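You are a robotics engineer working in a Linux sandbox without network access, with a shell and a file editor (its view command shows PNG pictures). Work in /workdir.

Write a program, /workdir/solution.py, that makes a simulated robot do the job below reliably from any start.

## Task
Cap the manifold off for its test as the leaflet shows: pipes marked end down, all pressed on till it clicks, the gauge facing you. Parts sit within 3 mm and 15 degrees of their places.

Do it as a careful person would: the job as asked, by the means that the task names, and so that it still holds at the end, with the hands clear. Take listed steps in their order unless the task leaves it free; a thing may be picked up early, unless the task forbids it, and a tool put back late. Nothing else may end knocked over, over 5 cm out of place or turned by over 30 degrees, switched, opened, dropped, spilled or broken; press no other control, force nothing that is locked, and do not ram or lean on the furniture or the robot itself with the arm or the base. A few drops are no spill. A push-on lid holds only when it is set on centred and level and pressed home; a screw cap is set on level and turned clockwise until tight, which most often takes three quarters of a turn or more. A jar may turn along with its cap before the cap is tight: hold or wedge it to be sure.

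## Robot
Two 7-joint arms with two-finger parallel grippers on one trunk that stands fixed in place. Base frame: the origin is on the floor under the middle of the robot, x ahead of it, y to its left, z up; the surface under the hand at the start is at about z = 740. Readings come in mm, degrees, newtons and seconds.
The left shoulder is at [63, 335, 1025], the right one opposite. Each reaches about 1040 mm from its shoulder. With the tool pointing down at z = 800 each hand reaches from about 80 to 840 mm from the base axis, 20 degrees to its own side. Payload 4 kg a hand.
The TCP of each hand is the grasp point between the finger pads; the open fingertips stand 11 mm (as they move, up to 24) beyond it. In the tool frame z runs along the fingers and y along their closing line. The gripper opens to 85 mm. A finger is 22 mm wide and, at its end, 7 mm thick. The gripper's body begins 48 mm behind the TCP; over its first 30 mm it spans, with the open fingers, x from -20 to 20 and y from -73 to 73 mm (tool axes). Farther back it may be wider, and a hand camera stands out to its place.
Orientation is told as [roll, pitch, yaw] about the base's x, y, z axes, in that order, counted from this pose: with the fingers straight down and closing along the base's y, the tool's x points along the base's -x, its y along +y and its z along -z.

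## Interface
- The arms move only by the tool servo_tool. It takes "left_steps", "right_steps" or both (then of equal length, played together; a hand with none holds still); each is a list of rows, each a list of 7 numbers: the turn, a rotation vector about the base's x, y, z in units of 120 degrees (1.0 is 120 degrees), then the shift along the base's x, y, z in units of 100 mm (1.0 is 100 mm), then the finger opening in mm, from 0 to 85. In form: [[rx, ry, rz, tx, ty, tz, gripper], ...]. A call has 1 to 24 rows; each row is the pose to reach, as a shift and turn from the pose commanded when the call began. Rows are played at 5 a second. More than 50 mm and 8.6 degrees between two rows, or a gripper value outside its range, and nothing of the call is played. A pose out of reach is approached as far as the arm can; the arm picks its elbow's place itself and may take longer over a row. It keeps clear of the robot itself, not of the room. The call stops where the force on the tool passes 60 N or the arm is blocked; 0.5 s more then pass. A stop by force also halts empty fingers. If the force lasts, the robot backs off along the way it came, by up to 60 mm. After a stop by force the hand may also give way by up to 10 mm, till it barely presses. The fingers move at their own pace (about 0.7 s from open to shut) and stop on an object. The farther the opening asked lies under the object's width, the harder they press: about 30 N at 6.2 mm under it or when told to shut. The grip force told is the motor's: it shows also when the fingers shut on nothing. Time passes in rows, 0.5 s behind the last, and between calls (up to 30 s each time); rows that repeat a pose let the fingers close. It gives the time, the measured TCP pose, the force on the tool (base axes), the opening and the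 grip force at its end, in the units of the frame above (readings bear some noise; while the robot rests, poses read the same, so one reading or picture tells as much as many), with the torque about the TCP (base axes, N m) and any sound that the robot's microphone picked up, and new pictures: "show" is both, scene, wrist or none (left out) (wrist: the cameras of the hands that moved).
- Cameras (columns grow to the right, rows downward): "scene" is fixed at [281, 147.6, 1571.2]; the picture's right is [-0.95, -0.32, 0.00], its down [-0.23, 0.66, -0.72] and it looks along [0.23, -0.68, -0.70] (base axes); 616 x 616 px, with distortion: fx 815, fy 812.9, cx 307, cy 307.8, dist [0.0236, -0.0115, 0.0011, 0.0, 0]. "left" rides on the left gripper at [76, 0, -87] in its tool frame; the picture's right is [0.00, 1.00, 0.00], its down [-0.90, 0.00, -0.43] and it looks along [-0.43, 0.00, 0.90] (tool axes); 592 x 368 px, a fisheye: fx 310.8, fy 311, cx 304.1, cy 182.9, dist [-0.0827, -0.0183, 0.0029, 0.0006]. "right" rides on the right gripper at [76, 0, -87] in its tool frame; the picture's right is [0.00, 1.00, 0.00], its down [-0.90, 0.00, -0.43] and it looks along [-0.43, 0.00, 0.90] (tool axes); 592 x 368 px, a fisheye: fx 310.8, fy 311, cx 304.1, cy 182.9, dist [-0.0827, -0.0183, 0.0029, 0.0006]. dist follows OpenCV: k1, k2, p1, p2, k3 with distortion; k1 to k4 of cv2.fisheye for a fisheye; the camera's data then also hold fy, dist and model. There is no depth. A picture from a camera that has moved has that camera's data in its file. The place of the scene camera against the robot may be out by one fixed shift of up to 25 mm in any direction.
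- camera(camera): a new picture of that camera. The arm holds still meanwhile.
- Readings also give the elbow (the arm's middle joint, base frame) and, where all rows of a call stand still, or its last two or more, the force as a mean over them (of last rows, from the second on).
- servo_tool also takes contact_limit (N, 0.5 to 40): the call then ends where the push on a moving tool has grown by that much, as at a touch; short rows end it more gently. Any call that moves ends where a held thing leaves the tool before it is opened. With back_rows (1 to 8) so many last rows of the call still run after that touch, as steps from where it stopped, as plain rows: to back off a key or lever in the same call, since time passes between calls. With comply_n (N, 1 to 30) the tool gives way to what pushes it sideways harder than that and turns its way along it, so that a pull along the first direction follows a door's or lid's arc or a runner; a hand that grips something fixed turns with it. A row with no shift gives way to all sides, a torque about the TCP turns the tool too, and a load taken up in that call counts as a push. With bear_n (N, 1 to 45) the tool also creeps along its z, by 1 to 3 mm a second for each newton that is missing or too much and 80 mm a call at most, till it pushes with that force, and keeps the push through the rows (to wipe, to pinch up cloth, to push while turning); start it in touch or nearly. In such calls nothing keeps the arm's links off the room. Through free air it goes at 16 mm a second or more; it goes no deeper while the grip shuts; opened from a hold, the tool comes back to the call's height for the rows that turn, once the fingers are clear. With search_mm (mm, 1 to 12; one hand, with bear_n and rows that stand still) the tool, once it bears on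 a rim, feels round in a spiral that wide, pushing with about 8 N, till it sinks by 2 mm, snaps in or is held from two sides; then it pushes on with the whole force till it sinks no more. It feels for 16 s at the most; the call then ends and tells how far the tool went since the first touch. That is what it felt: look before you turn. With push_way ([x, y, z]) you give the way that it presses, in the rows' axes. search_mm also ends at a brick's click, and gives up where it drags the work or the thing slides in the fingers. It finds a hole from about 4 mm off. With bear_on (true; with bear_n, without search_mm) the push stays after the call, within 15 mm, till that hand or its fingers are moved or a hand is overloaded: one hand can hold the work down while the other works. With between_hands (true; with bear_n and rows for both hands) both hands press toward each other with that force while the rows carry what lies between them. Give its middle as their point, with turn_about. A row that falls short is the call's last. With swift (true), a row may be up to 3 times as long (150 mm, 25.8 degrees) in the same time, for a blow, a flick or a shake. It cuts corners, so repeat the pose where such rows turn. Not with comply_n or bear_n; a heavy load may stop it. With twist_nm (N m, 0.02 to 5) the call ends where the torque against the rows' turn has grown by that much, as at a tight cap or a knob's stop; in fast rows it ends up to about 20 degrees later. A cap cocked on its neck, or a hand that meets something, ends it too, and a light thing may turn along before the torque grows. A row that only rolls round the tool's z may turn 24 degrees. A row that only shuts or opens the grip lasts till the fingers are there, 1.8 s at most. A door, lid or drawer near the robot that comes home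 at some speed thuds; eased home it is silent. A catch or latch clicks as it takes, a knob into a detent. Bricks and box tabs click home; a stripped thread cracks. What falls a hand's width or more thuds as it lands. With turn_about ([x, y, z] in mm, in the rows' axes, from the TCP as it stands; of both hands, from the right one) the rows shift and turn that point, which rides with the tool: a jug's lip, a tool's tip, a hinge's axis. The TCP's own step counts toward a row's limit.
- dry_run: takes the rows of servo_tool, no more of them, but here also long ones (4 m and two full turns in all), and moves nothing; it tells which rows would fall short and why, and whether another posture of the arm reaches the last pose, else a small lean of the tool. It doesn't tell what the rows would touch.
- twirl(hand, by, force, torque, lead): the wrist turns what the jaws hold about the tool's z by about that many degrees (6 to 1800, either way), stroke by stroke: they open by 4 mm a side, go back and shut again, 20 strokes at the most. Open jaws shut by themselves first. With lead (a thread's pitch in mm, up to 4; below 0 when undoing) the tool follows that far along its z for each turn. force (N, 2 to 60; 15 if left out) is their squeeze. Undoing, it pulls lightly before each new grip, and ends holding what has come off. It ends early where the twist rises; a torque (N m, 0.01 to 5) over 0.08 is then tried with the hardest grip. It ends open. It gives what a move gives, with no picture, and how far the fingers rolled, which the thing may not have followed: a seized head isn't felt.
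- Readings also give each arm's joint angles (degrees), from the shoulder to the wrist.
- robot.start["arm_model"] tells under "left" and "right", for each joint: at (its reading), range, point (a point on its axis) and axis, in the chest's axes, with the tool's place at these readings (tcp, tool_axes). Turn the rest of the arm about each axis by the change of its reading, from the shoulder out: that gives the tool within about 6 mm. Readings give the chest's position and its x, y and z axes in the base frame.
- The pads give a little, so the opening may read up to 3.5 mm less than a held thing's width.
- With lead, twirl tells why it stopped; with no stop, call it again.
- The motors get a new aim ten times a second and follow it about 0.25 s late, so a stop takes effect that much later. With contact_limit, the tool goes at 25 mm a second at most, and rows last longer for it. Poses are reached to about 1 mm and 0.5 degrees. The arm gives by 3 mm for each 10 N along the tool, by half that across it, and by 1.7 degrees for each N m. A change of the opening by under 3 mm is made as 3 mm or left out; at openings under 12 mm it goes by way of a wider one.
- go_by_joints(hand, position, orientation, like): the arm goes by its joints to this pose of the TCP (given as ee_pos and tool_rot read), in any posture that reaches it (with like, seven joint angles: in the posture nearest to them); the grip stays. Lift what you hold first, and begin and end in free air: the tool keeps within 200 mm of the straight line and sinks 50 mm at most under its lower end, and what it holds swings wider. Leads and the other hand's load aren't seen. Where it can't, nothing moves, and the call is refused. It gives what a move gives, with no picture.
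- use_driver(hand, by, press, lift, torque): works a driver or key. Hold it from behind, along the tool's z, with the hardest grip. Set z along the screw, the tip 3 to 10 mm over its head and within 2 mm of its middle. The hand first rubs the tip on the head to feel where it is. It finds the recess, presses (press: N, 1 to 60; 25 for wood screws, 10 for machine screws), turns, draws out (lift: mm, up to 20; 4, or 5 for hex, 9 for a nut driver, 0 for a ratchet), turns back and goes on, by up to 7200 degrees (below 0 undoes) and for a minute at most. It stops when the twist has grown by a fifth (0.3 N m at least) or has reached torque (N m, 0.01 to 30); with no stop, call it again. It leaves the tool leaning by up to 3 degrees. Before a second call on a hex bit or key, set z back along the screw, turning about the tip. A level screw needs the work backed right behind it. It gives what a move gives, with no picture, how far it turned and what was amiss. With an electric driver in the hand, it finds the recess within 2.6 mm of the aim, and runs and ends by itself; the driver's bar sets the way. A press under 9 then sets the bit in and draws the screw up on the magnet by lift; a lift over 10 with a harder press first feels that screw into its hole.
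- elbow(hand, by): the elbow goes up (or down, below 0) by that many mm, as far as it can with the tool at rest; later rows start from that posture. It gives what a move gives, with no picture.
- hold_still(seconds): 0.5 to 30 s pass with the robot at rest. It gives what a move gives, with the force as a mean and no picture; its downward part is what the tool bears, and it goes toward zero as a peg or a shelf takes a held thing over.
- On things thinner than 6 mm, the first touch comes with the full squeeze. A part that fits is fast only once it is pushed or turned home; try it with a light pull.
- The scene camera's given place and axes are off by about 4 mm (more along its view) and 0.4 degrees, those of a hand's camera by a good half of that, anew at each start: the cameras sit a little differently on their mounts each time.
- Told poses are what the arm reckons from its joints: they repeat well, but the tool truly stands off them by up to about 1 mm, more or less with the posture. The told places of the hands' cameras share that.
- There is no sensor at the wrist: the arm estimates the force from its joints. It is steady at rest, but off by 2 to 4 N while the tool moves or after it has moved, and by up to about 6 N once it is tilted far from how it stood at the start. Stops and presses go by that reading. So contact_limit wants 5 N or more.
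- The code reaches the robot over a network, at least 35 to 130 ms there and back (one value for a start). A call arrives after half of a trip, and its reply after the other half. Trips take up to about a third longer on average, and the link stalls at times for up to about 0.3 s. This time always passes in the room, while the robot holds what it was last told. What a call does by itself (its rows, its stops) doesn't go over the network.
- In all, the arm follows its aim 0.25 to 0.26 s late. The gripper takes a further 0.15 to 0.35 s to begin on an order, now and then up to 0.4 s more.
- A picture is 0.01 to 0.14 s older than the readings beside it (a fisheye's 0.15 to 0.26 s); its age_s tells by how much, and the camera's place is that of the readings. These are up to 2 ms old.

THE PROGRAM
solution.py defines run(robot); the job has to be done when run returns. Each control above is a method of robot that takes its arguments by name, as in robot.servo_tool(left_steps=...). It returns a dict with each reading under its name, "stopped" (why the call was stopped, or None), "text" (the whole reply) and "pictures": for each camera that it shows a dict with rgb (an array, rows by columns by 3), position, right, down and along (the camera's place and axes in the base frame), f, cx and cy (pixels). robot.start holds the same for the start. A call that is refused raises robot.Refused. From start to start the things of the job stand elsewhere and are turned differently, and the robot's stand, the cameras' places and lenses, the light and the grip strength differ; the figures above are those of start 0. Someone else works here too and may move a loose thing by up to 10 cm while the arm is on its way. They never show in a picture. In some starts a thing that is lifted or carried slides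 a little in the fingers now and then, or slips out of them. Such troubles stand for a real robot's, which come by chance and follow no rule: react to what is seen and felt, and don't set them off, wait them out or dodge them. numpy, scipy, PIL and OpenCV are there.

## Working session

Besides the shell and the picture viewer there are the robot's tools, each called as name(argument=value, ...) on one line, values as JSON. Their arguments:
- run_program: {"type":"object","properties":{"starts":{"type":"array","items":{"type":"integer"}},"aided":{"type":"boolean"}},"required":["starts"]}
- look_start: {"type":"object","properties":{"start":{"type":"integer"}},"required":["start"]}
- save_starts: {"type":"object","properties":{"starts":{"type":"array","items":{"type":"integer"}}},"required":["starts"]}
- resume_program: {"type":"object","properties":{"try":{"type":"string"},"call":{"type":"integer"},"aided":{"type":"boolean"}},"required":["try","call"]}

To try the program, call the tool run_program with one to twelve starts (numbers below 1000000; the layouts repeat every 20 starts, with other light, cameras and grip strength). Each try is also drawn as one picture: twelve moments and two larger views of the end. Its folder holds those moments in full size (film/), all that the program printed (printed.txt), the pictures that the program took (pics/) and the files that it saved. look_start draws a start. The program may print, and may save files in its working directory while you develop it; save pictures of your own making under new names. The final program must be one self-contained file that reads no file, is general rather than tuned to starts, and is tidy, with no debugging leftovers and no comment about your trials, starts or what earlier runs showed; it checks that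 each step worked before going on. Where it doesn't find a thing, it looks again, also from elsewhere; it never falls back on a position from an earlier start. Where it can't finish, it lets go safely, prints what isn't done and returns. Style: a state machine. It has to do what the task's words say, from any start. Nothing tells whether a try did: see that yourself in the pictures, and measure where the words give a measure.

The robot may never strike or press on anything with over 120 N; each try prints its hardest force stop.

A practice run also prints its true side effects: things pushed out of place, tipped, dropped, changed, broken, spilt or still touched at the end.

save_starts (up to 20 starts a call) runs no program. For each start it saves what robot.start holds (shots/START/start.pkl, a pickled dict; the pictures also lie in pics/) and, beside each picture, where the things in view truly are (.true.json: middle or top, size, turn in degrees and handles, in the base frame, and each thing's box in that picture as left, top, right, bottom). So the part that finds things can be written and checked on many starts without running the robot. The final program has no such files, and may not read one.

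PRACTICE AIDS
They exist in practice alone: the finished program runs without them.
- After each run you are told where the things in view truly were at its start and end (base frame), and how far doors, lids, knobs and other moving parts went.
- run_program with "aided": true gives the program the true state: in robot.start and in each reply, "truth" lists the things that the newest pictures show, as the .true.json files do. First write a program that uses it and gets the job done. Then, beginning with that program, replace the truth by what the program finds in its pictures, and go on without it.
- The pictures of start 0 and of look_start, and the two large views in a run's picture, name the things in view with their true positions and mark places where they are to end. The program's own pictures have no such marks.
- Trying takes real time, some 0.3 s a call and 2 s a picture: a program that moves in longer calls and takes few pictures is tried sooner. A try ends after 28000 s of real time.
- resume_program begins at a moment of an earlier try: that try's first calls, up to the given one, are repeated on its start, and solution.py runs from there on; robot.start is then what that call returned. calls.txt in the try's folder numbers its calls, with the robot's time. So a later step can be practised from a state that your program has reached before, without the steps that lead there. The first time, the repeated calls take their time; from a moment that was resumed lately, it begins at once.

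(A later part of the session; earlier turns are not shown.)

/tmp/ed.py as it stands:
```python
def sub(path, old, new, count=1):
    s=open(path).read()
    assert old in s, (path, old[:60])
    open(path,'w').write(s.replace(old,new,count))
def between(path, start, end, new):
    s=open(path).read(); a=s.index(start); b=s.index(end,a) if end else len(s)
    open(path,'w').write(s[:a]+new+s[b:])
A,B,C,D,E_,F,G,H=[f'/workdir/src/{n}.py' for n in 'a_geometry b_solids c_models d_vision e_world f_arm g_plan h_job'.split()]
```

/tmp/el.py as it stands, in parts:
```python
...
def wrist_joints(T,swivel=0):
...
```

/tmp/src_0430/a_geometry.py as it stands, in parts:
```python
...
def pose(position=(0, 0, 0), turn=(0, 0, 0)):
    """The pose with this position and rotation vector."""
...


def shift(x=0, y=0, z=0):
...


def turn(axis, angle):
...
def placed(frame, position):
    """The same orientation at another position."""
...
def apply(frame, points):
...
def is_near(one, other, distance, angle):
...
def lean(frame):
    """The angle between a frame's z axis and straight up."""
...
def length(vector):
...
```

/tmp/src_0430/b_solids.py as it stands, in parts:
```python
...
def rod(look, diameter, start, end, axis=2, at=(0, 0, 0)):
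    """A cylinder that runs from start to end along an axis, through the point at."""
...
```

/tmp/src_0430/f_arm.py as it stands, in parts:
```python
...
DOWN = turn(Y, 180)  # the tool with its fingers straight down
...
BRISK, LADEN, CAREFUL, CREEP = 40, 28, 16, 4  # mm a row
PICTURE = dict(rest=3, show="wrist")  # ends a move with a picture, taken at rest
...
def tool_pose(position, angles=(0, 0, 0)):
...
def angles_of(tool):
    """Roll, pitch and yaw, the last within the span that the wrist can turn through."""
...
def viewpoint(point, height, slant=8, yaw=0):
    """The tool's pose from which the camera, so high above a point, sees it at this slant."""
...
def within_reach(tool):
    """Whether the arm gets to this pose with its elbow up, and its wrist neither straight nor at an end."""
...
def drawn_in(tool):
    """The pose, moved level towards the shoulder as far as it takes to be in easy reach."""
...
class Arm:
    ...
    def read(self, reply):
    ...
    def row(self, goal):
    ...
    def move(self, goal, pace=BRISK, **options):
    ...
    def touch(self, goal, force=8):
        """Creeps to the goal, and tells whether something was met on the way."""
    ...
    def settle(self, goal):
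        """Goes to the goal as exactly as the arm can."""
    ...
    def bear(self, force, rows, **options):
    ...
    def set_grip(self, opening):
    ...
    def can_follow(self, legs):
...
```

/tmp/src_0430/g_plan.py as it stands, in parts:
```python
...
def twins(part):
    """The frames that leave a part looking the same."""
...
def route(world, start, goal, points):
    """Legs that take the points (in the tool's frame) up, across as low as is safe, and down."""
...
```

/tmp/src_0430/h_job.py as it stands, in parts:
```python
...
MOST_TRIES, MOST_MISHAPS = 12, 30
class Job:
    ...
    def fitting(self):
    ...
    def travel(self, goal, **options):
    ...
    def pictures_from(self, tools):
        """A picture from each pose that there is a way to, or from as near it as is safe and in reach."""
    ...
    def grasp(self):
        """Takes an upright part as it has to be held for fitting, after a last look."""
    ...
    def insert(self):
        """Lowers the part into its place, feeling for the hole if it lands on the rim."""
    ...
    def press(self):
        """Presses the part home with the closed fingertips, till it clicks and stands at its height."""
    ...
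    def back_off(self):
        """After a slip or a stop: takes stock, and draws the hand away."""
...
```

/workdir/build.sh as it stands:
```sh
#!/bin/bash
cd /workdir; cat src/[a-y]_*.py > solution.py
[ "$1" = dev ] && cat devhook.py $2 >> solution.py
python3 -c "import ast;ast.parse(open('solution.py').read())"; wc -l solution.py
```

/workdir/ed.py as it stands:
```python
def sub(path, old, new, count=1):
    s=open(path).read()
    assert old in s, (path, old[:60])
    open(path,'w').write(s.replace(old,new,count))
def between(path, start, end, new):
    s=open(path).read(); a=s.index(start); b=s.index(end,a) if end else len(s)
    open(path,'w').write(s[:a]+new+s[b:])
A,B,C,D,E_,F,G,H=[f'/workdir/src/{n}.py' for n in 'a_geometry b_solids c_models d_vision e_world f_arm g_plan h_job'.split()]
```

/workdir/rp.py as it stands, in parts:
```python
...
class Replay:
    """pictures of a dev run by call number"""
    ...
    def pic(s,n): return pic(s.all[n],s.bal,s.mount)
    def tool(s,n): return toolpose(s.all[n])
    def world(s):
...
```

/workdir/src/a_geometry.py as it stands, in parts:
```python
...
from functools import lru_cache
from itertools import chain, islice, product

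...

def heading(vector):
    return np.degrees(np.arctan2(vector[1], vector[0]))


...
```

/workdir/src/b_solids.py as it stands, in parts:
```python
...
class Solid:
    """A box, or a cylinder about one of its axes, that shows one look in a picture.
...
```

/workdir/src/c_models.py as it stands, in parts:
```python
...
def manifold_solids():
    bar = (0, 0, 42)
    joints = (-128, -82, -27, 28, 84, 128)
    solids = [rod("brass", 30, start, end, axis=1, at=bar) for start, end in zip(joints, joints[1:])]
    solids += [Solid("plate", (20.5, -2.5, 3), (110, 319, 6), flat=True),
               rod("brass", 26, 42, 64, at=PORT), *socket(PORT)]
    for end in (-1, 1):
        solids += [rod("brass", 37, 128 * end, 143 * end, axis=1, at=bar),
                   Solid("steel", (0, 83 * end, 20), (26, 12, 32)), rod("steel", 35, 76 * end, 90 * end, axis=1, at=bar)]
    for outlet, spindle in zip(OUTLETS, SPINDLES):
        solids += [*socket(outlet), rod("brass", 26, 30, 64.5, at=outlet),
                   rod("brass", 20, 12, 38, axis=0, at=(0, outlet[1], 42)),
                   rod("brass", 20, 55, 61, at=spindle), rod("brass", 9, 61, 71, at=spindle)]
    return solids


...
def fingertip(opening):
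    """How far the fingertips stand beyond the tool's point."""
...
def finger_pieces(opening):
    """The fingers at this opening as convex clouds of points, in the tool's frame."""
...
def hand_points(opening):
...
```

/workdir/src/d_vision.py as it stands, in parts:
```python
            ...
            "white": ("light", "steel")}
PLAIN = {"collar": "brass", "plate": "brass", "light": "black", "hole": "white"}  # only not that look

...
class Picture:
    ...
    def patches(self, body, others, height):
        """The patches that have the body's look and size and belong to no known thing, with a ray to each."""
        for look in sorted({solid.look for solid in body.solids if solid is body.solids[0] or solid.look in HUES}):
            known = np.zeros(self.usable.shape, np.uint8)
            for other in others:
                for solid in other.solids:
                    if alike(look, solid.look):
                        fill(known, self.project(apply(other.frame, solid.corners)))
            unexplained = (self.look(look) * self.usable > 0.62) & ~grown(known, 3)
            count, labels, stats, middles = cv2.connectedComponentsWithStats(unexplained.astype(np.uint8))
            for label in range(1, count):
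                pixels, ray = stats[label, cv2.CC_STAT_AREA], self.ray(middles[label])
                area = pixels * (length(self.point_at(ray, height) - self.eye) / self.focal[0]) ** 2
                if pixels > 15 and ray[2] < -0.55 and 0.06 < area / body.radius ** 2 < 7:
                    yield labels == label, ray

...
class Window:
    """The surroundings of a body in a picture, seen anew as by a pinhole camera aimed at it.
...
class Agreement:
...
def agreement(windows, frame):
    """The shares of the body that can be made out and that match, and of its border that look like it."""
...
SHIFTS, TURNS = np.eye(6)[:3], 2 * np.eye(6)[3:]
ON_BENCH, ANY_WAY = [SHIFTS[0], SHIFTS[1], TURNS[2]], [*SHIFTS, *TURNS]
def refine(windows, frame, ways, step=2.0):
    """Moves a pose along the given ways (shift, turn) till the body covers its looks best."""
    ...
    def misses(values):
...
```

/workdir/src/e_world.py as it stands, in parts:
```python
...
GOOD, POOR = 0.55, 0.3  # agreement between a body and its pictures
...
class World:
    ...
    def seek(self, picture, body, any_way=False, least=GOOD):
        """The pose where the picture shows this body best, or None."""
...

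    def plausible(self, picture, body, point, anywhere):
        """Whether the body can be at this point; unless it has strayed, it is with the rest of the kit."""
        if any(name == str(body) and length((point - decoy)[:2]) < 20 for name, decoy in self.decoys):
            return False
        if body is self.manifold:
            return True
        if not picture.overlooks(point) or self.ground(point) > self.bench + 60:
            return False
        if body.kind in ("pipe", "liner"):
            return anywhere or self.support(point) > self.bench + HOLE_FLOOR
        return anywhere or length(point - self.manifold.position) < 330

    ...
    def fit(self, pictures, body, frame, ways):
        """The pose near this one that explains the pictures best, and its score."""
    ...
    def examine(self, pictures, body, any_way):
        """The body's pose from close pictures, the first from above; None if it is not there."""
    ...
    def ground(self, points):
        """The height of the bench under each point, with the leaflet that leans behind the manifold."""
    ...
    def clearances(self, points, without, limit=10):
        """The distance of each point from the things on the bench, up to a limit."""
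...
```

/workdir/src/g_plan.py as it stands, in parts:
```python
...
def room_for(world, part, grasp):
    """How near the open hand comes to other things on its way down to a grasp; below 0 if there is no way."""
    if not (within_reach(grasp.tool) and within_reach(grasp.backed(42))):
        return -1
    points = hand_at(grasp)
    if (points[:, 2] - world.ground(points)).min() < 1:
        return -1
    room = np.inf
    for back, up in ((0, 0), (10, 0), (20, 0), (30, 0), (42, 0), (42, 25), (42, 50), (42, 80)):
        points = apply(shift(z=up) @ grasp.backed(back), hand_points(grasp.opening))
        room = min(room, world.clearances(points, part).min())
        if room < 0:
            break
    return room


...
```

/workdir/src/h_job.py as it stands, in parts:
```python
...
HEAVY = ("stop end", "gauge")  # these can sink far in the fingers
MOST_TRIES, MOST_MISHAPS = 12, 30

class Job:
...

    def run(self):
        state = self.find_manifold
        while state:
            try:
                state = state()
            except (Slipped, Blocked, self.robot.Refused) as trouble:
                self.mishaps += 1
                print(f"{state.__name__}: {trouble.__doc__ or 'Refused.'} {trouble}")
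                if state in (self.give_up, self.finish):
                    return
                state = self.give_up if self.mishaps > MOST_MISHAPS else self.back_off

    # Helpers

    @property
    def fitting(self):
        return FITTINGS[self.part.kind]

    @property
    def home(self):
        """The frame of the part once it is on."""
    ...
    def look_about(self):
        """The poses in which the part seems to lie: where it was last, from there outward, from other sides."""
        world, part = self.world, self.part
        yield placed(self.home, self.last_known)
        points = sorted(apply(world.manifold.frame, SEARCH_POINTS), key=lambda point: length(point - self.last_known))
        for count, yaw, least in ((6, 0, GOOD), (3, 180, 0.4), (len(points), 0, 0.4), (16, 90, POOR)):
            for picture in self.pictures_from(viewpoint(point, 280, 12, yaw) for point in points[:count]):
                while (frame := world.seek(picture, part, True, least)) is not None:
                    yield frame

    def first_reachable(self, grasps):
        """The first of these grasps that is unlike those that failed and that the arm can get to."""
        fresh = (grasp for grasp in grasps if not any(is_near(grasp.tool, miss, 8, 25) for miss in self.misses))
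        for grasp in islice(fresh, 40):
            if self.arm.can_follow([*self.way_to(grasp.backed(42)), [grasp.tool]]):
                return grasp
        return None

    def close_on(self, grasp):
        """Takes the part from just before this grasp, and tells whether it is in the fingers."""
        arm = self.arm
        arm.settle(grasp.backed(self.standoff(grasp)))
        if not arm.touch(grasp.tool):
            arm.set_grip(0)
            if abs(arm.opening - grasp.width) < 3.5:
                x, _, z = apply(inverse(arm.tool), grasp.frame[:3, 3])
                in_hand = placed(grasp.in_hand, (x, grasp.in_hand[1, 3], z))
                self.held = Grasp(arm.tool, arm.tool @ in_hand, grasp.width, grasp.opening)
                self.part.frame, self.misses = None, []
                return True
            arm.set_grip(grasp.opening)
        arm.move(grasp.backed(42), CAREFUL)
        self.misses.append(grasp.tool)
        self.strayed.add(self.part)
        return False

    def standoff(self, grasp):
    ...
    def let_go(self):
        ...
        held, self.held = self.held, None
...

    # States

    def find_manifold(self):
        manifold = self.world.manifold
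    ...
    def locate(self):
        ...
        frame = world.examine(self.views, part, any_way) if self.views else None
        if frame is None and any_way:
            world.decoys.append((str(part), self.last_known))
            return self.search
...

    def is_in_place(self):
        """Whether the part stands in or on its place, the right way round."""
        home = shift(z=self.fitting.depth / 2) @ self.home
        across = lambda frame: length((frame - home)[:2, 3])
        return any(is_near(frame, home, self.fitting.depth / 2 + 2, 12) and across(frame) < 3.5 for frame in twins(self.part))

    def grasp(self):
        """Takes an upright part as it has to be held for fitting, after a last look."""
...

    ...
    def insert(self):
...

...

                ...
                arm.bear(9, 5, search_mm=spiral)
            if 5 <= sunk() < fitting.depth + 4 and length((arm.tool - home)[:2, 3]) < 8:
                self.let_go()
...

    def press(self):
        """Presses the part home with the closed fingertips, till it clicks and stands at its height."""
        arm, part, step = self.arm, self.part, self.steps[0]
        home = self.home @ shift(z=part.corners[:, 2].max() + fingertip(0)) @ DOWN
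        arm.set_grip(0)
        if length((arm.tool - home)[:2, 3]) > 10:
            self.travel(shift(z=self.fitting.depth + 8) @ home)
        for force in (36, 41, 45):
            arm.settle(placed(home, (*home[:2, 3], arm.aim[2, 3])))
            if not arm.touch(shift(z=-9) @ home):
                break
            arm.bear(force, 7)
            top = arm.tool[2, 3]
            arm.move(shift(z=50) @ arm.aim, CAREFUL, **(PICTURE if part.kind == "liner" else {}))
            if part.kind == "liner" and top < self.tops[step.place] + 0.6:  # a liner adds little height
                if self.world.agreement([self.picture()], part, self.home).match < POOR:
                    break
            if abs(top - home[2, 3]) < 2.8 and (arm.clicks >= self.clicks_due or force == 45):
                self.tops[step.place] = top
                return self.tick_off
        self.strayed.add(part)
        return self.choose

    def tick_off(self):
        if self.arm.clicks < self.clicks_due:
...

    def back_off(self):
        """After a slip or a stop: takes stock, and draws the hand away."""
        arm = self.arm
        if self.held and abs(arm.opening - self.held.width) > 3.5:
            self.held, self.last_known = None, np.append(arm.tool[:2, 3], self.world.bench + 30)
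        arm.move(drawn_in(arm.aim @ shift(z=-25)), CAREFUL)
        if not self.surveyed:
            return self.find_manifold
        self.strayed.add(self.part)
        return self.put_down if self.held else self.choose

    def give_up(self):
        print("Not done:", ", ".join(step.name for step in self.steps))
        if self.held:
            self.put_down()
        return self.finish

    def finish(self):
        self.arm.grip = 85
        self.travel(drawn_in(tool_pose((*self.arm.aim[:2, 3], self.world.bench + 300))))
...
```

```bash
cd /workdir; cat > /tmp/e5.py <<'EOF'
from ed import *
sub(C,'''flat=True),
               rod("brass", 26, 42''','''flat=True),
               Solid("steel", (-25, -6, 3), (10, 66, 6), flat=True),  # the lettering
               rod("brass", 26, 42''')
sub(D,'''PLAIN = {"collar": "brass", "plate": "brass", "light": "black", "hole": "white"}  # only not that look''','''PLAIN = {"collar": "brass", "plate": "brass", "steel": "brass", "light": "black", "hole": "white"}  # only not that''')
EOF
python3 /tmp/e5.py
cat > /tmp/nom.py <<'EOF'
import sys; sys.path.insert(0,'/workdir')
from rp import *
np.set_printoptions(precision=2,suppress=True,linewidth=200)
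for run in sys.argv[1:]:
    R=Replay(run); W=R.world(); res=[]
    old=[np.array(eval(l.split(') ',1)[-1].split('] ',1)[1])) for l in R.log if l.startswith('  agree grasp')]
    for (n,s,p),(n2,s2,p2) in zip(R.shots,R.shots[1:]):
        if p=='liner' and s=='LOCATE' and s2=='GRASP':
            c=np.array(min((t['centre'] for t in R.all[n2]['truth'] if 'liner' in t['name']),key=lambda c:length((c-R.tool(n2)[:3,3])[:2])))
            part=W.parts[9]; part.frame=shift(*c)@shift(2,-2,0); P=[R.pic(n),R.pic(n2)]
            f=W.examine(P[:1],part,False); a1=W.agreement(P[:1],part,f)
            g,_=W.fit(P,part,f,ON_BENCH[:2]); a=W.agreement(P[1:],part,g)
            o=min(old,key=lambda o:length(o-c))
            res.append([*(g[:2,3]-c[:2]),*(g[:2,3]-o[:2]),a1.match,a1.spill,a.match])
    res=np.array(res); print(run,len(res),'err',res[:,0],res[:,1],'vs old',res[:,2],res[:,3],'min match',res[:,4].min().round(2),res[:,5].max().round(2),res[:,6].min().round(2))
EOF
(python3 /tmp/nom.py 015_start0 015_start10 015_start12 015_start13 > /tmp/s1.txt 2>&1 &); python3 /tmp/nom.py 015_start16 015_start4 015_start7 015_start9; sleep 3; cat /tmp/s1.txt
(timeout 400 python3 ev.py liner 016_start1 016_start5 > /tmp/s1.txt 2>&1 &) ; timeout 400 python3 ev.py liner 016_start3 016_start8 016_start14 > /tmp/s2.txt 2>&1; sleep 10; cat /tmp/s1.txt /tmp/s2.txt | sed 's/array//g; s/  */ /g; s/\.0,/,/g; s/[][()]//g' | awk '!/None truth/ || $NF+0<40 || $(NF-1)+0<60'
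```

```text
015_start16 4 err [-0.96 -0.97 -1.1  -1.08] [0.37 0.08 0.33 0.09] vs old [-0.16 -0.17 -0.   -0.08] [ 0.17  0.08  0.13 -0.11] min match 0.82 0.0 0.76
015_start4 4 err [1.09 0.71 0.57 0.97] [0.32 0.44 0.31 0.44] vs old [-0.01  0.11 -0.43 -0.13] [-0.08  0.04 -0.19  0.04] min match 0.81 0.0 0.75
015_start7 4 err [-0.56 -0.57 -0.44 -0.55] [-0.01 -0.01 -0.02 -0.01] vs old [-0.16 -0.07 -0.14 -0.25] [ 0.09 -0.01  0.18 -0.01] min match 0.81 0.0 0.7
015_start9 4 err [-0.73 -0.81 -0.68 -0.67] [-0.4  -0.35 -0.02 -0.46] vs old [-0.23 -0.11  0.02  0.13] [-0.1   0.05  0.28 -0.06] min match 0.8 0.0 0.76
015_start0 4 err [-1.23 -1.4  -1.42 -1.53] [0.68 0.69 0.58 0.38] vs old [-0.13 -0.1  -0.02 -0.03] [ 0.08  0.09  0.08 -0.02] min match 0.81 0.0 0.72
015_start10 4 err [-0.5  -0.71 -0.74 -0.68] [0.94 0.85 0.69 0.69] vs old [-0.2  -0.21 -0.24 -0.08] [0.04 0.15 0.09 0.09] min match 0.8 0.0 0.74
015_start12 4 err [-1.06 -0.7  -0.94 -0.91] [-0.13  0.   -0.48 -0.21] vs old [-0.16 -0.1  -0.24 -0.21] [ 0.17  0.2  -0.08  0.19] min match 0.81 0.0 0.74
015_start13 4 err [-0.86 -0.76 -0.66 -0.61] [0.73 0.45 0.34 0.4 ] vs old [-0.26 -0.26 -0.16 -0.21] [ 0.03 -0.05 -0.06 -0.  ] min match 0.79 0.0 0.71
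start1 502  575. -401. 770. ->  559.1, -328.1, 760.9, 66, 84, 0.88, 0.71, 0.  truth 560, -329, 759.0, 160, 76, 2.3 5
start1 510  548. -332. 767. ->  559. , -329.6, 760.8, 85, 83, 1. , 0.72, 0.  truth 560, -329, 759.0, 160, 76, 2.1 5
start1 623  611. -334. 758. ->  611.2, -334.4, 757.6, 0, 0, 1. , 0.76, 0.  truth 611, -334, 757.0, 90, 0, 0.8 2
start1 639  617. -413. 770. ->  595.3, -366.6, 751.2, 6, -48, 0.93, 0.67, 0.03 truth 596, -367, 751.0, 90, 0, 0.8 4
start1 647  595. -369. 751. ->  596.2, -367.5, 751.6, 0, 0, 0.98, 0.71, 0.01 truth 596, -367, 751.0, 90, 0, 0.8 4
start1 679  581. -457. 770. ->  538.4, -486.7, 746.6, 94, 86, 0.83, 0.51, 0.  truth 539, -486, 747.0, 134, 85, 0.9 4
start1 687  526. -488. 753. ->  539. , -486.1, 746.7, 85, 88, 0.76, 0.58, 0.  truth 539, -486, 747.0, 134, 85, 0.3 4
start1 823  569. -453. 793. ->  541.4, -490.7, 747.3, 96, 87, 0.82, 0.51, 0.  truth 542, -490, 747.0, 75, 85, 1.0 4
start1 844  633. -488. 770. -> None truth 634, -488, 871.0, 92, 0, 100.9 4
start1 859  628. -502. 854. -> None truth 634, -488, 871.0, 92, 0, 23.1 3
start1 886  459. -665. 748. -> None truth 477, -651, 747.0, 122, 89, 22.9 4
start1 906  322. -552. 748. -> None truth 477, -651, 747.0, 122, 89, 183.7 4
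start1 914  382. -568. 748. ->  474.1, -490.6, 774.6, 120, 26, 0.39, 0.63, 0.16 truth 542, -490, 747.0, 75, 85, 73.3 4
start1 923  316. -513. 748. -> None truth 477, -651, 747.0, 122, 89, 211.7 3
start1 935  358. -401. 748. -> None truth 542, -490, 747.0, 75, 85, 204.4 4
start1 943  365. -358. 748. -> None truth 559, -329, 759.0, 171, 73, 196.7 4
start1 952  325. -386. 748. -> None truth 559, -329, 759.0, 171, 73, 241.0 3
start1 959  237. -468. 748. -> None truth 477, -651, 747.0, 122, 89, 301.5 2
start1 979  216. -101. 748. -> None truth 559, -329, 759.0, 171, 73, 411.6 2
start5 586  632. -654. 770. -> None truth 633, -652, 871.0, 96, 0, 101.0 4
start5 594  580. -619. 803. -> None truth 633, -652, 871.0, 96, 0, 92.2 4
start5 619  574. -632. 798. -> None truth 633, -652, 871.0, 96, 0, 96.1 2
start5 719  457. -633. 752. ->  457.1, -633.3, 751.5, 0, 0, 1. , 0.67, 0.01 truth 458, -633, 751.0, 45, 0, 1.1 3
start5 737  542. -616. 770. -> None truth 633, -652, 871.0, 96, 0, 140.6 4
start5 745  621. -668. 860. -> None truth 633, -652, 871.0, 96, 0, 23.2 3
start5 766  633. -653. 917. -> None truth 480, -596, 751.0, 9, 0, 232.9 3
start5 779  548. -561. 750. -> None truth 480, -596, 751.0, 9, 0, 76.1 4
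start5 796  546. -528. 745. -> None truth 480, -596, 751.0, 9, 0, 94.5 4
start5 804  580. -454. 801. -> None truth 480, -596, 751.0, 9, 0, 180.4 3
start5 825  479. -596. 752. ->  479.6, -596.1, 751.5, 0, 0, 1. , 0.64, 0.01 truth 480, -596, 751.0, 9, 0, 0.7 4
start5 868  505. -334. 770. ->  506.8, -333.9, 757.5, 0, 0, 1. , 0.77, 0.  truth 507, -334, 757.0, 90, 0, 0.6 4
start3 550  584. -448. 770. ->  572.4, -379.4, 754.1, 55, -88, 0.71, 0.56, 0.03 truth 574, -378, 749.0, 54, 67, 5.5 4
start3 565  582. -468. 799. -> None truth 574, -378, 749.0, 54, 67, 103.0 2
start3 573  581. -376. 756. ->  573.6, -376.8, 750.1, 78, -76, 0.74, 0.57, 0.02 truth 574, -378, 749.0, 54, 67, 1.6 5
start3 589  561. -377. 754. ->  574.4, -377.5, 749.7, 73, -77, 0.77, 0.57, 0.02 truth 574, -378, 749.0, 54, 68, 0.9 4
start3 663  626. -521. 770. ->  673.2, -610.4, 747.1, 110, 94, 0.72, 0.61, 0.  truth 673, -609, 747.0, -101, 85, 1.4 4
start3 674  490. -241. 752. -> None truth 579, -377, 749.0, 94, 68, 162.6 4
start3 682  548. -529. 748. -> None truth 673, -609, 747.0, -101, 85, 148.0 3
start3 691  573. -465. 792. -> None truth 579, -377, 749.0, 94, 68, 98.3 4
start3 707  572. -456. 799. -> None truth 579, -377, 749.0, 94, 68, 93.9 4
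start3 878  531. -375. 770. ->  507.2, -332.9, 756.7, 3, -18, 1. , 0.76, 0.  truth 508, -333, 757.0, 90, 0, 0.8 4
start3 886  507. -333. 757. ->  507.7, -333.6, 756.6, 2, 94, 1. , 0.8, 0.  truth 508, -333, 757.0, 90, 0, 0.8 4
start3 923  653. -389. 770. ->  664.6, -329. , 759.6, 72, 70, 0.95, 0.68, 0.  truth 665, -330, 759.0, 134, 73, 1.3 4
start3 931  653. -329. 766. ->  664.2, -330.1, 760.7, 85, 68, 1. , 0.7, 0.  truth 665, -330, 759.0, 134, 73, 1.9 4
start3 1000  600. -250. 756. -> None truth 579, -377, 749.0, 94, 68, 128.5 4
start3 1009  556. -264. 750. -> None truth 579, -377, 749.0, 94, 68, 115.6 4
start8 772  632. -599. 770. -> None truth 627, -526, 753.0, 31, 85, 74.7 4
start8 780  705. -620. 750. -> None truth 627, -526, 753.0, 31, 85, 122.0 3
start8 787  637. -532. 872. ->  626.8, -528.1, 754.8, 77, -79, 0.38, 0.85, 0.  truth 627, -526, 753.0, 31, 85, 2.8 5
start8 795  585. -454. 803. ->  626.8, -527.8, 754.1, 68, -81, 0.61, 0.8 , 0.  truth 627, -526, 753.0, 31, 85, 2.2 4
start8 813  551. -458. 757. ->  627.4, -527.6, 752.7, 73, -82, 0.4 , 0.77, 0.  truth 627, -526, 753.0, 31, 85, 1.7 4
start8 831  571. -467. 794. ->  627.1, -527.7, 753.7, 75, -80, 0.52, 0.89, 0.  truth 627, -526, 753.0, 31, 85, 1.9 4
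start8 882  616. -391. 770. ->  610.4, -333.2, 756.8, 2, -11, 1. , 0.78, 0.  truth 611, -333, 757.0, 90, 0, 0.7 4
start8 897  610. -385. 750. ->  611.6, -334.8, 757. , 9, 122, 1. , 0.79, 0.  truth 611, -333, 757.0, 90, 0, 1.9 4
start8 905  610. -333. 757. ->  610.7, -333.6, 757.6, 0, 0, 1. , 0.78, 0.  truth 611, -333, 757.0, 90, 0, 0.9 4
start8 943  589. -435. 770. ->  626.9, -527.4, 753.4, 69, -80, 0.5 , 0.87, 0.  truth 627, -526, 753.0, 31, 85, 1.5 4
start8 951  637. -520. 760. ->  626.9, -527.5, 752.7, 85, -80, 0.47, 0.77, 0.  truth 627, -526, 753.0, 31, 85, 1.6 4
start8 989  622. -388. 748. -> None truth 488, -384, 747.0, -91, 85, 133.7 4
start14 636  633. -652. 770. ->  683. , -680.5, 747.5, 97, 80, 0.91, 0.54, 0.03 truth None 4
start14 644  671. -678. 749. ->  683.2, -681. , 746.7, 85, 74, 0.66, 0.55, 0.01 truth None 3
start14 669  622. -468. 770. ->  620.9, -410.3, 754.1, 84, 61, 0.64, 0.6 , 0.07 truth None 4
start14 677  611. -378. 756. ->  620. , -413.4, 752.7, 85, -118, 0.75, 0.64, 0.  truth None 4
start14 693  630. -416. 754. ->  593.9, -352.6, 760.1, 143, -106, 0.8 , 0.56, 0.05 truth None 4
start14 702  590. -351. 756. ->  589.3, -361.7, 746.9, 92, -178, 0.97, 0.52, 0.02 truth None 3
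start14 770  618. -518. 770. ->  696.2, -492.8, 747.6, 79, 143, 0.64, 0.56, 0.02 truth None 3
start14 778  691. -506. 751. ->  697.2, -494.5, 746.7, 85, -39, 0.99, 0.62, 0.  truth None 3
start14 808  632. -486. 770. ->  573.2, -439.4, 800.1, 108, 161, 0.31, 0.42, 0.07 truth None 3
start14 816  579. -466. 799. -> None truth None 3
```

```bash
cd /workdir; cat > /tmp/e6.py <<'EOF'
from ed import *
sub(H,'MOST_TRIES, MOST_MISHAPS = 12, 30','MOST_TRIES, MOST_MISHAPS, MOST_STATES = 14, 30, 400')
between(H,'    def run(self):','    # Helpers','''    def run(self):
        state = self.find_manifold
        for passed in count():
            if state not in (self.give_up, self.finish) and (passed > MOST_STATES or self.mishaps > MOST_MISHAPS):
                state = self.give_up
            try:
                state = state()
            except (Slipped, Blocked, self.robot.Refused) as trouble:
                self.mishaps += 1
                print(f"{state.__name__}: {trouble.__doc__ or 'Refused.'} {trouble}")
                state = {self.give_up: self.finish, self.finish: None}.get(state, self.back_off)
            if state is None:
                return

''')
sub(A,'chain, islice, product','chain, count, islice, product')
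between(H,'        for count, yaw, least in','    def first_reachable','''        for number, yaw, least in ((6, 0, GOOD), (3, 180, 0.4), (len(points), 0, 0.4), (16, 90, POOR)):
            for picture in self.pictures_from(viewpoint(point, 280, 12, yaw) for point in points[:number]):
                for _ in range(3):
                    frame = world.seek(picture, part, True, least)
                    if frame is None:
                        break
                    yield frame

''')
sub(D,'''            count, labels, stats, middles =''','''            number, labels, stats, middles =''')
sub(D,'for label in range(1, count):','for label in range(1, number):')
between(E_,'    def plausible(','        if body is self.manifold:','''    def is_decoy(self, body, point):
        return any(name == str(body) and length((point - decoy)[:2]) < 20 for name, decoy in self.decoys)

    def plausible(self, picture, body, point, anywhere):
        """Whether the body can be at this point; unless it has strayed, it is with the rest of the kit."""
        if self.is_decoy(body, point):
            return False
''')
sub(H,'''        if frame is None and any_way:
''','''        if any_way and (frame is None or world.is_decoy(part, frame[:3, 3])):
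''')
sub(H,'''        self.misses.append(grasp.tool)
''','''        self.misses.append(grasp.tool)
        if sum(is_near(miss, grasp.tool, 30, 180) for miss in self.misses) > 3:
            self.world.decoys.append((str(self.part), self.part.position))
''')
sub(H,'''        across = lambda frame: length((frame - home)[:2, 3])
        return any(is_near(frame, home, self.fitting.depth / 2 + 2, 12) and across(frame) < 3.5 for frame in twins(self.part))
''','''        near = any(is_near(frame, home, self.fitting.depth / 2 + 2, 12) for frame in twins(self.part))
        return near and apart(self.part.frame, home) < 3.5
''')
sub(A,'''def heading(vector):''','''def apart(one, other):
    """The level distance between two poses."""
    return length((one - other)[:2, 3])


def heading(vector):''')
sub(H,'length((arm.tool - home)[:2, 3]) < 8','apart(arm.tool, home) < 8')
between(H,'    def press(self):','    def tick_off','''    def press(self):
        """Presses the part home with the closed fingertips, till it clicks and stands at its height."""
        arm, part, step, depth = self.arm, self.part, self.steps[0], self.fitting.depth
        home = self.home @ shift(z=part.high[2] + fingertip(0)) @ DOWN
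        arm.set_grip(0)
        if apart(arm.tool, home) > 10 or part in self.strayed:
            self.travel(shift(z=depth + 15) @ home)
        for force in (36, 41, 45):
            arm.settle(placed(home, (*home[:2, 3], arm.aim[2, 3])))
            entered = arm.touch(shift(z=-9) @ home) and -4 < (arm.tool - home)[2, 3] < depth - 3
            if entered:
                arm.bear(force, 7)
            top = arm.tool[2, 3]
            arm.move(shift(z=50) @ arm.aim, CAREFUL, **(PICTURE if part.kind == "liner" else {}))
            if not entered or part.kind == "liner" and not self.liner_is_in(top):
                break
            if abs(top - home[2, 3]) < 2.8 and (arm.clicks >= self.clicks_due or force == 45):
                self.tops[step.place] = top
                return self.tick_off
        self.strayed.add(part)
        return self.choose

''')
sub(H,'''    # States

''','''    def liner_is_in(self, top):
        """A liner adds so little to its pipe's height that its flange has to be seen too."""
        window = Window(self.picture(), self.part, self.home, [], floor=self.part.top(self.home) - 1.5)
        frame, _ = refine([window], self.home, SHIFTS[:2], step=1)
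        return top > self.tops[self.steps[0].place] + 1 or agreement([window], frame).quality > POOR

    def is_in_place(self):
        """Whether the part stands in or on its place, the right way round."""
        home = shift(z=self.fitting.depth / 2) @ self.home
        near = any(is_near(frame, home, self.fitting.depth / 2 + 2, 12) for frame in twins(self.part))
        return near and apart(self.part.frame, home) < 3.5

    # States

''')
s=open(H).read(); a=s.rindex('    def is_in_place'); b=s.index('    def grasp(self)'); open(H,'w').write(s[:a]+s[b:])
between(H,'    def back_off(self):','    def give_up','''    def back_off(self):
        """After a slip or a stop: draws the hand away. A part lost over its place may have dropped into it."""
        arm = self.arm
        if self.part:
            self.strayed.add(self.part)
        lost = self.held and abs(arm.opening - self.held.width) > 3.5
        if lost:
            self.held, self.last_known = None, np.append(arm.tool[:2, 3], self.world.bench + 30)
        for goal in (drawn_in(arm.aim @ shift(z=-25)), drawn_in(shift(z=25) @ arm.aim), arm.earlier):
            if is_near(goal, arm.aim, 60, 30) and arm.can_follow([[goal]]):
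                arm.move(goal, CAREFUL)
                break
        if not self.surveyed:
            return self.find_manifold
        if lost and apart(arm.tool, self.home) < 30:
            return self.press
        return self.put_down if self.held else self.choose

''')
sub(H,', arm.earlier):\n            if is_near(goal, arm.aim, 60, 30) and arm.can_follow','):\n            if arm.can_follow')
sub(G,'''    if (points[:, 2] - world.ground(points)).min() < 1:
        return -1
''','''    between_pads = apply(grasp.tool, finger_pieces(0)[0])
    if (points[:, 2] - world.ground(points)).min() < 1 or world.clearances(between_pads, part).min() < -2:
        return -1
''')
EOF
python3 /tmp/e6.py; ./build.sh
cat > /tmp/r1.py <<'EOF'
import sys; sys.argv=sys.argv[:1]; exec(open('/tmp/el.py').read())
from sim import world
W=world(); rng=np.random.default_rng(0); P=[]
while len(P)<400:
    T=tool_pose((rng.uniform(350,680),rng.uniform(-800,-300),765),(rng.uniform(-30,30)*(rng.random()<.4),rng.choice([0,-30,30,-45,45,60,-60]),rng.uniform(-70,290)))
    if within_reach(T): P.append(T)
res=[]
for a,b in zip(P[::2],P[1::2]):
    legs=route(W,a,b,hand_points(26)[::3]); ps=[p for l in legs for p in l]
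    j=np.array([wrist_joints(p) for p in ps]); k=j[:,1].argmin()
    res.append((np.abs(j[:,0]).max(),j[:,1].min(),j[:,1].max(),np.abs(np.diff(j[:,2])).max(),np.mean([within_reach(p) for p in ps])))
res=np.array(res); print(np.percentile(res,[0,2,5,10,50,90,95,98,100],axis=0).round(2))
EOF
python3 /tmp/r1.py
```

```text
1542 solution.py
[[0.0000e+00 1.0300e+00 3.8910e+01 8.7000e-01 3.3000e-01]
 [0.0000e+00 2.5900e+00 4.9060e+01 1.7100e+00 4.6000e-01]
 [7.7500e+00 9.4500e+00 5.5490e+01 2.3800e+00 5.4000e-01]
 [1.8360e+01 1.5630e+01 6.1090e+01 3.3200e+00 6.1000e-01]
 [4.8940e+01 4.2430e+01 8.5240e+01 8.6100e+00 1.0000e+00]
 [8.8070e+01 6.4760e+01 1.0872e+02 1.1568e+02 1.0000e+00]
 [1.7205e+02 6.8110e+01 1.1743e+02 3.5313e+02 1.0000e+00]
 [1.7602e+02 7.3780e+01 1.2762e+02 3.5523e+02 1.0000e+00]
 [1.7937e+02 9.1090e+01 1.3449e+02 3.5892e+02 1.0000e+00]]
```

```bash
cd /workdir; cat > /tmp/e7.py <<'EOF'
from ed import *
between(F,'def angles_of(tool):','def viewpoint','''def angles_of(tool):
    """The tool's lean, as a turn about x and y, and its yaw within the span that the wrist can turn through."""
    hand = tool @ DOWN
    axis = np.cross(Z, hand[:3, 2])
    swing = axis * lean(hand) / (length(axis) + 1e-12)
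    return np.array([*swing[:2], (heading((pose(turn=-swing) @ hand)[:3, 0]) + 70) % 360 - 70])


def along(waypoints, pace):
    """Evenly spaced poses through the waypoints, from the first to the last."""
    values = np.array([(*point[:3, 3], *angles_of(point)) for point in waypoints])
    changes = np.diff(values, axis=0)
    turning = np.hypot(changes[:, 3], changes[:, 4]) + np.abs(changes[:, 5])
    passed = np.cumsum([0, *np.maximum(np.linalg.norm(changes[:, :3], axis=1) / pace, turning / 8) + 1e-6])
    marks = np.linspace(0, passed[-1], 1 + int(np.ceil(passed[-1])))
    rows = np.array([np.interp(marks, passed, each) for each in values.T]).T
    return [pose(row[:3], (*row[3:5], 0)) @ turn(Z, row[5]) @ DOWN for row in rows]


''')
EOF
python3 /tmp/e7.py; sed -i 's/res=np.array(res); print/np.set_printoptions(suppress=True); res=np.array(res); print/' /tmp/r1.py; python3 /tmp/r1.py; grep -n "angles_of" src/*.py
```

```text
[[  0.     9.85  38.38   0.87   0.62]
 [  0.    13.43  49.05   1.5    0.73]
 [  5.48  21.25  52.14   1.89   0.92]
 [ 13.94  27.44  57.68   2.88   1.  ]
 [ 47.1   47.21  81.02   7.61   1.  ]
 [ 75.74  72.61 103.45  13.35   1.  ]
 [ 80.66  79.19 108.11  18.77   1.  ]
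 [ 92.08  83.88 110.22 353.47   1.  ]
 [174.29  91.09 119.12 357.6    1.  ]]
src/f_arm.py:24:def angles_of(tool):
src/f_arm.py:34:    values = np.array([(*point[:3, 3], *angles_of(point)) for point in waypoints])
src/f_arm.py:60:    yaw = angles_of(tool)[2] - bearing
src/g_plan.py:88:    frames = sorted(twins(part), key=lambda frame: abs(angles_of(frame @ hold)[2])) if lean(part.frame) < 8 else []
```

```bash
cd /workdir; (timeout 550 python3 ev.py "stop end" 016_start1 016_start3 016_start5 016_start8 > /tmp/s1.txt 2>&1 &) ; timeout 550 python3 ev.py gauge 016_start3 016_start8 016_start1 016_start5 016_start14 > /tmp/s2.txt 2>&1; sleep 100; cat /tmp/s1.txt /tmp/s2.txt | sed 's/array//g; s/  */ /g; s/\.0,/,/g; s/[][()]//g' | awk '!/None truth/ || $(NF-1)+0<60'
```

```text
start1 1002  588. -628. 770. ->  536.8, -578.8, 755.2, 103, -165, 0.94, 0.92, 0.01 truth 537, -578, 756.0, -77, 105, 1.1 4
start1 1011  537. -579. 755. ->  535.9, -579.3, 753.2, 90, -166, 0.93, 0.87, 0.03 truth 537, -578, 756.0, -77, 105, 3.3 4
start1 1034  457. -634. 768. ->  451.4, -638.3, 754.6, 0, 0, 1. , 0.92, 0.06 truth 452, -638, 754.0, 138, 0, 0.9 2
start1 1049  451. -638. 755. ->  451.5, -638.1, 754.6, 0, 0, 1. , 0.94, 0.07 truth 452, -638, 754.0, 138, 0, 0.8 3
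start1 1271  633. -543. 770. ->  607. , -567.7, 759.2, 90, 100, 0.48, 0.95, 0.04 truth 607, -568, 759.0, 10, 90, 0.4 4
start1 1279  607. -566. 757. ->  607.3, -567.7, 759.2, 90, 100, 0.49, 0.93, 0.04 truth 607, -568, 759.0, 10, 90, 0.5 4
start1 1299  467. -466. 770. ->  418.7, -436.5, 752.3, 89, 43, 0.97, 0.94, 0.  truth 419, -437, 753.0, 132, 90, 0.9 4
start1 1307  419. -436. 752. ->  418.9, -436.9, 753.2, 90, 43, 1. , 0.83, 0.01 truth 419, -437, 753.0, 132, 90, 0.2 4
start1 1328  432. -544. 754. ->  431.5, -544.3, 754.6, 0, 0, 1. , 0.94, 0.  truth 432, -544, 754.0, -74, 0, 0.9 4
start1 1349  633. -488. 876. -> None truth 634, -487, 834.0, -73, 0, 42.2 4
start3 1046  580. -600. 770. ->  650. , -574.4, 761.4, 1, 143, 0.62, 0.87, 0.  truth 649, -575, 760.0, -81, 0, 1.8 4
start3 1054  650. -574. 761. ->  650.1, -574.7, 760.6, 0, 0, 0.82, 0.88, 0.01 truth 649, -575, 760.0, -81, 0, 1.3 4
start3 1100  302. -349. 753. ->  302.5, -348.9, 753.1, 90, 62, 1. , 0.94, 0.  truth 302, -349, 753.0, -29, 90, 0.5 2
start3 1122  433. -634. 755. ->  433.8, -634.2, 754.6, 0, 0, 1. , 0.64, 0.01 truth 433, -634, 754.0, -78, 0, 1.0 3
start3 1328  427. -483. 770. ->  379. , -482.4, 754.5, 1, 6, 0.95, 0.94, 0.  truth 379, -482, 754.0, 118, 0, 0.6 4
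start3 1336  379. -482. 754. ->  379.3, -482.4, 754.6, 0, 0, 1. , 0.96, 0.  truth 379, -482, 754.0, 118, 0, 0.8 3
start5 1071  522. -541. 770. ->  450. , -528.7, 752.9, 88, -166, 0.66, 0.83, 0.  truth 451, -528, 753.0, 104, 90, 1.2 4
start5 1079  450. -529. 753. ->  450.2, -528.9, 753. , 90, -167, 1. , 0.95, 0.02 truth 451, -528, 753.0, 104, 90, 1.2 4
start5 1101  431. -484. 755. ->  430.4, -484.8, 754.5, 0, 0, 1. , 0.96, 0.01 truth 431, -484, 754.0, 161, 0, 1.1 4
start5 1134  533. -420. 770. ->  503. , -397.6, 754.5, 0, 0, 1. , 0.95, 0.01 truth 503, -397, 754.0, 95, 0, 0.8 5
start8 1063  435. -494. 753. ->  435.8, -493.3, 753.1, 90, 3, 1. , 0.73, 0.  truth 436, -493, 753.0, 93, 90, 0.4 4
start8 1083  458. -664. 755. ->  457.7, -665.1, 754.6, 0, 0, 1. , 0.95, 0.  truth 458, -665, 754.0, 52, 0, 0.7 4
start8 1116  538. -552. 770. ->  468.4, -623.6, 753.4, 178, -23, 0.8, 0.7, 0.  truth 469, -623, 754.0, -105, 180, 1.1 4
start8 1124  468. -624. 753. ->  468.2, -623.3, 754.6, 180, -94, 1. , 0.62, 0.  truth 469, -623, 754.0, -105, 180, 1.0 4
start8 1147  457. -545. 754. ->  457. , -545.1, 753.1, 90, -90, 1. , 0.94, 0.  truth 457, -545, 753.0, 0, 90, 0.1 4
start8 1166  431. -515. 755. ->  430.3, -514.4, 754.6, 0, 0, 1. , 0.95, 0.  truth 431, -514, 754.0, 24, 0, 1.0 4
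start8 1194  537. -659. 753. ->  536.3, -659.4, 753.1, 90, 85, 0.83, 0.86, 0.  truth 537, -659, 753.0, -5, 89, 0.8 4
start8 1211  519. -660. 770. ->  464.4, -725. , 752.5, 91, 65, 0.91, 0.96, 0.  truth 465, -724, 753.0, -25, 90, 1.3 4
start8 1219  464. -725. 752. ->  464.3, -724.7, 753.1, 90, 65, 1. , 0.86, 0.  truth 465, -724, 753.0, -25, 90, 0.9 4
start8 1269  496. -407. 755. ->  495.7, -406.6, 754.6, 0, 0, 1. , 0.96, 0.01 truth 496, -406, 754.0, 94, 0, 0.9 3
start8 1314  525. -425. 770. ->  494.6, -407.9, 754.6, 0, 0, 1. , 0.94, 0.01 truth 495, -408, 754.0, 81, 0, 0.7 4
start3 1371  583. -646. 770. -> None truth None 12
start8 1374  582. -593. 770. -> None truth None 13
start8 1382  610. -642. 823. ->  610.2, -642.1, 822.6, 100, 96, 0.67, 0.89, 0.38 truth None 13
start1 1524  583. -646. 770. ->  513.4, -714.8, 752. , 91, -115, 0.91, 0.9 , 0.22 truth None 13
start1 1533  513. -715. 752. ->  513.5, -714.5, 752.2, 90, -116, 1. , 0.97, 0.19 truth None 12
start1 1553  432. -544. 782. ->  432.7, -543.9, 782.2, 0, 0, 1. , 0.85, 0.01 truth None 12
start5 1170  582. -567. 770. -> None truth None 13
start5 1181  458. -768. 752. ->  456.9, -770.3, 752. , 90, 110, 1. , 0.6 , 0.06 truth None 12
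start5 1201  458. -514. 782. ->  459. , -512.9, 782. , 0, 0, 0.99, 0.78, 0.  truth None 13
start14 1405  584. -485. 770. ->  556. , -400.5, 847.6, 122, -45, 0.54, 0.94, 0.06 truth None 14
start14 1413  554. -399. 849. -> None truth None 14
start14 1434  593. -328. 766. -> None truth None 14
start14 1445  444. -681. 760. ->  444.5, -684.4, 760.2, 73, 53, 1. , 0.74, 0.17 truth None 14
start14 1463  405. -512. 784. ->  405.2, -511.9, 782.1, 0, 0, 1. , 0.79, 0.01 truth None 13
```

```bash
cd /workdir; ./build.sh dev
python3 - <<'EOF'
import importlib.util
spec=importlib.util.spec_from_file_location('s','/workdir/solution.py'); m=importlib.util.module_from_spec(spec); spec.loader.exec_module(m); print('ok')
EOF
python3 -m pyflakes solution.py 2>&1 | head
```

```text
1611 solution.py
ok
python3.13: No module named pyflakes
```

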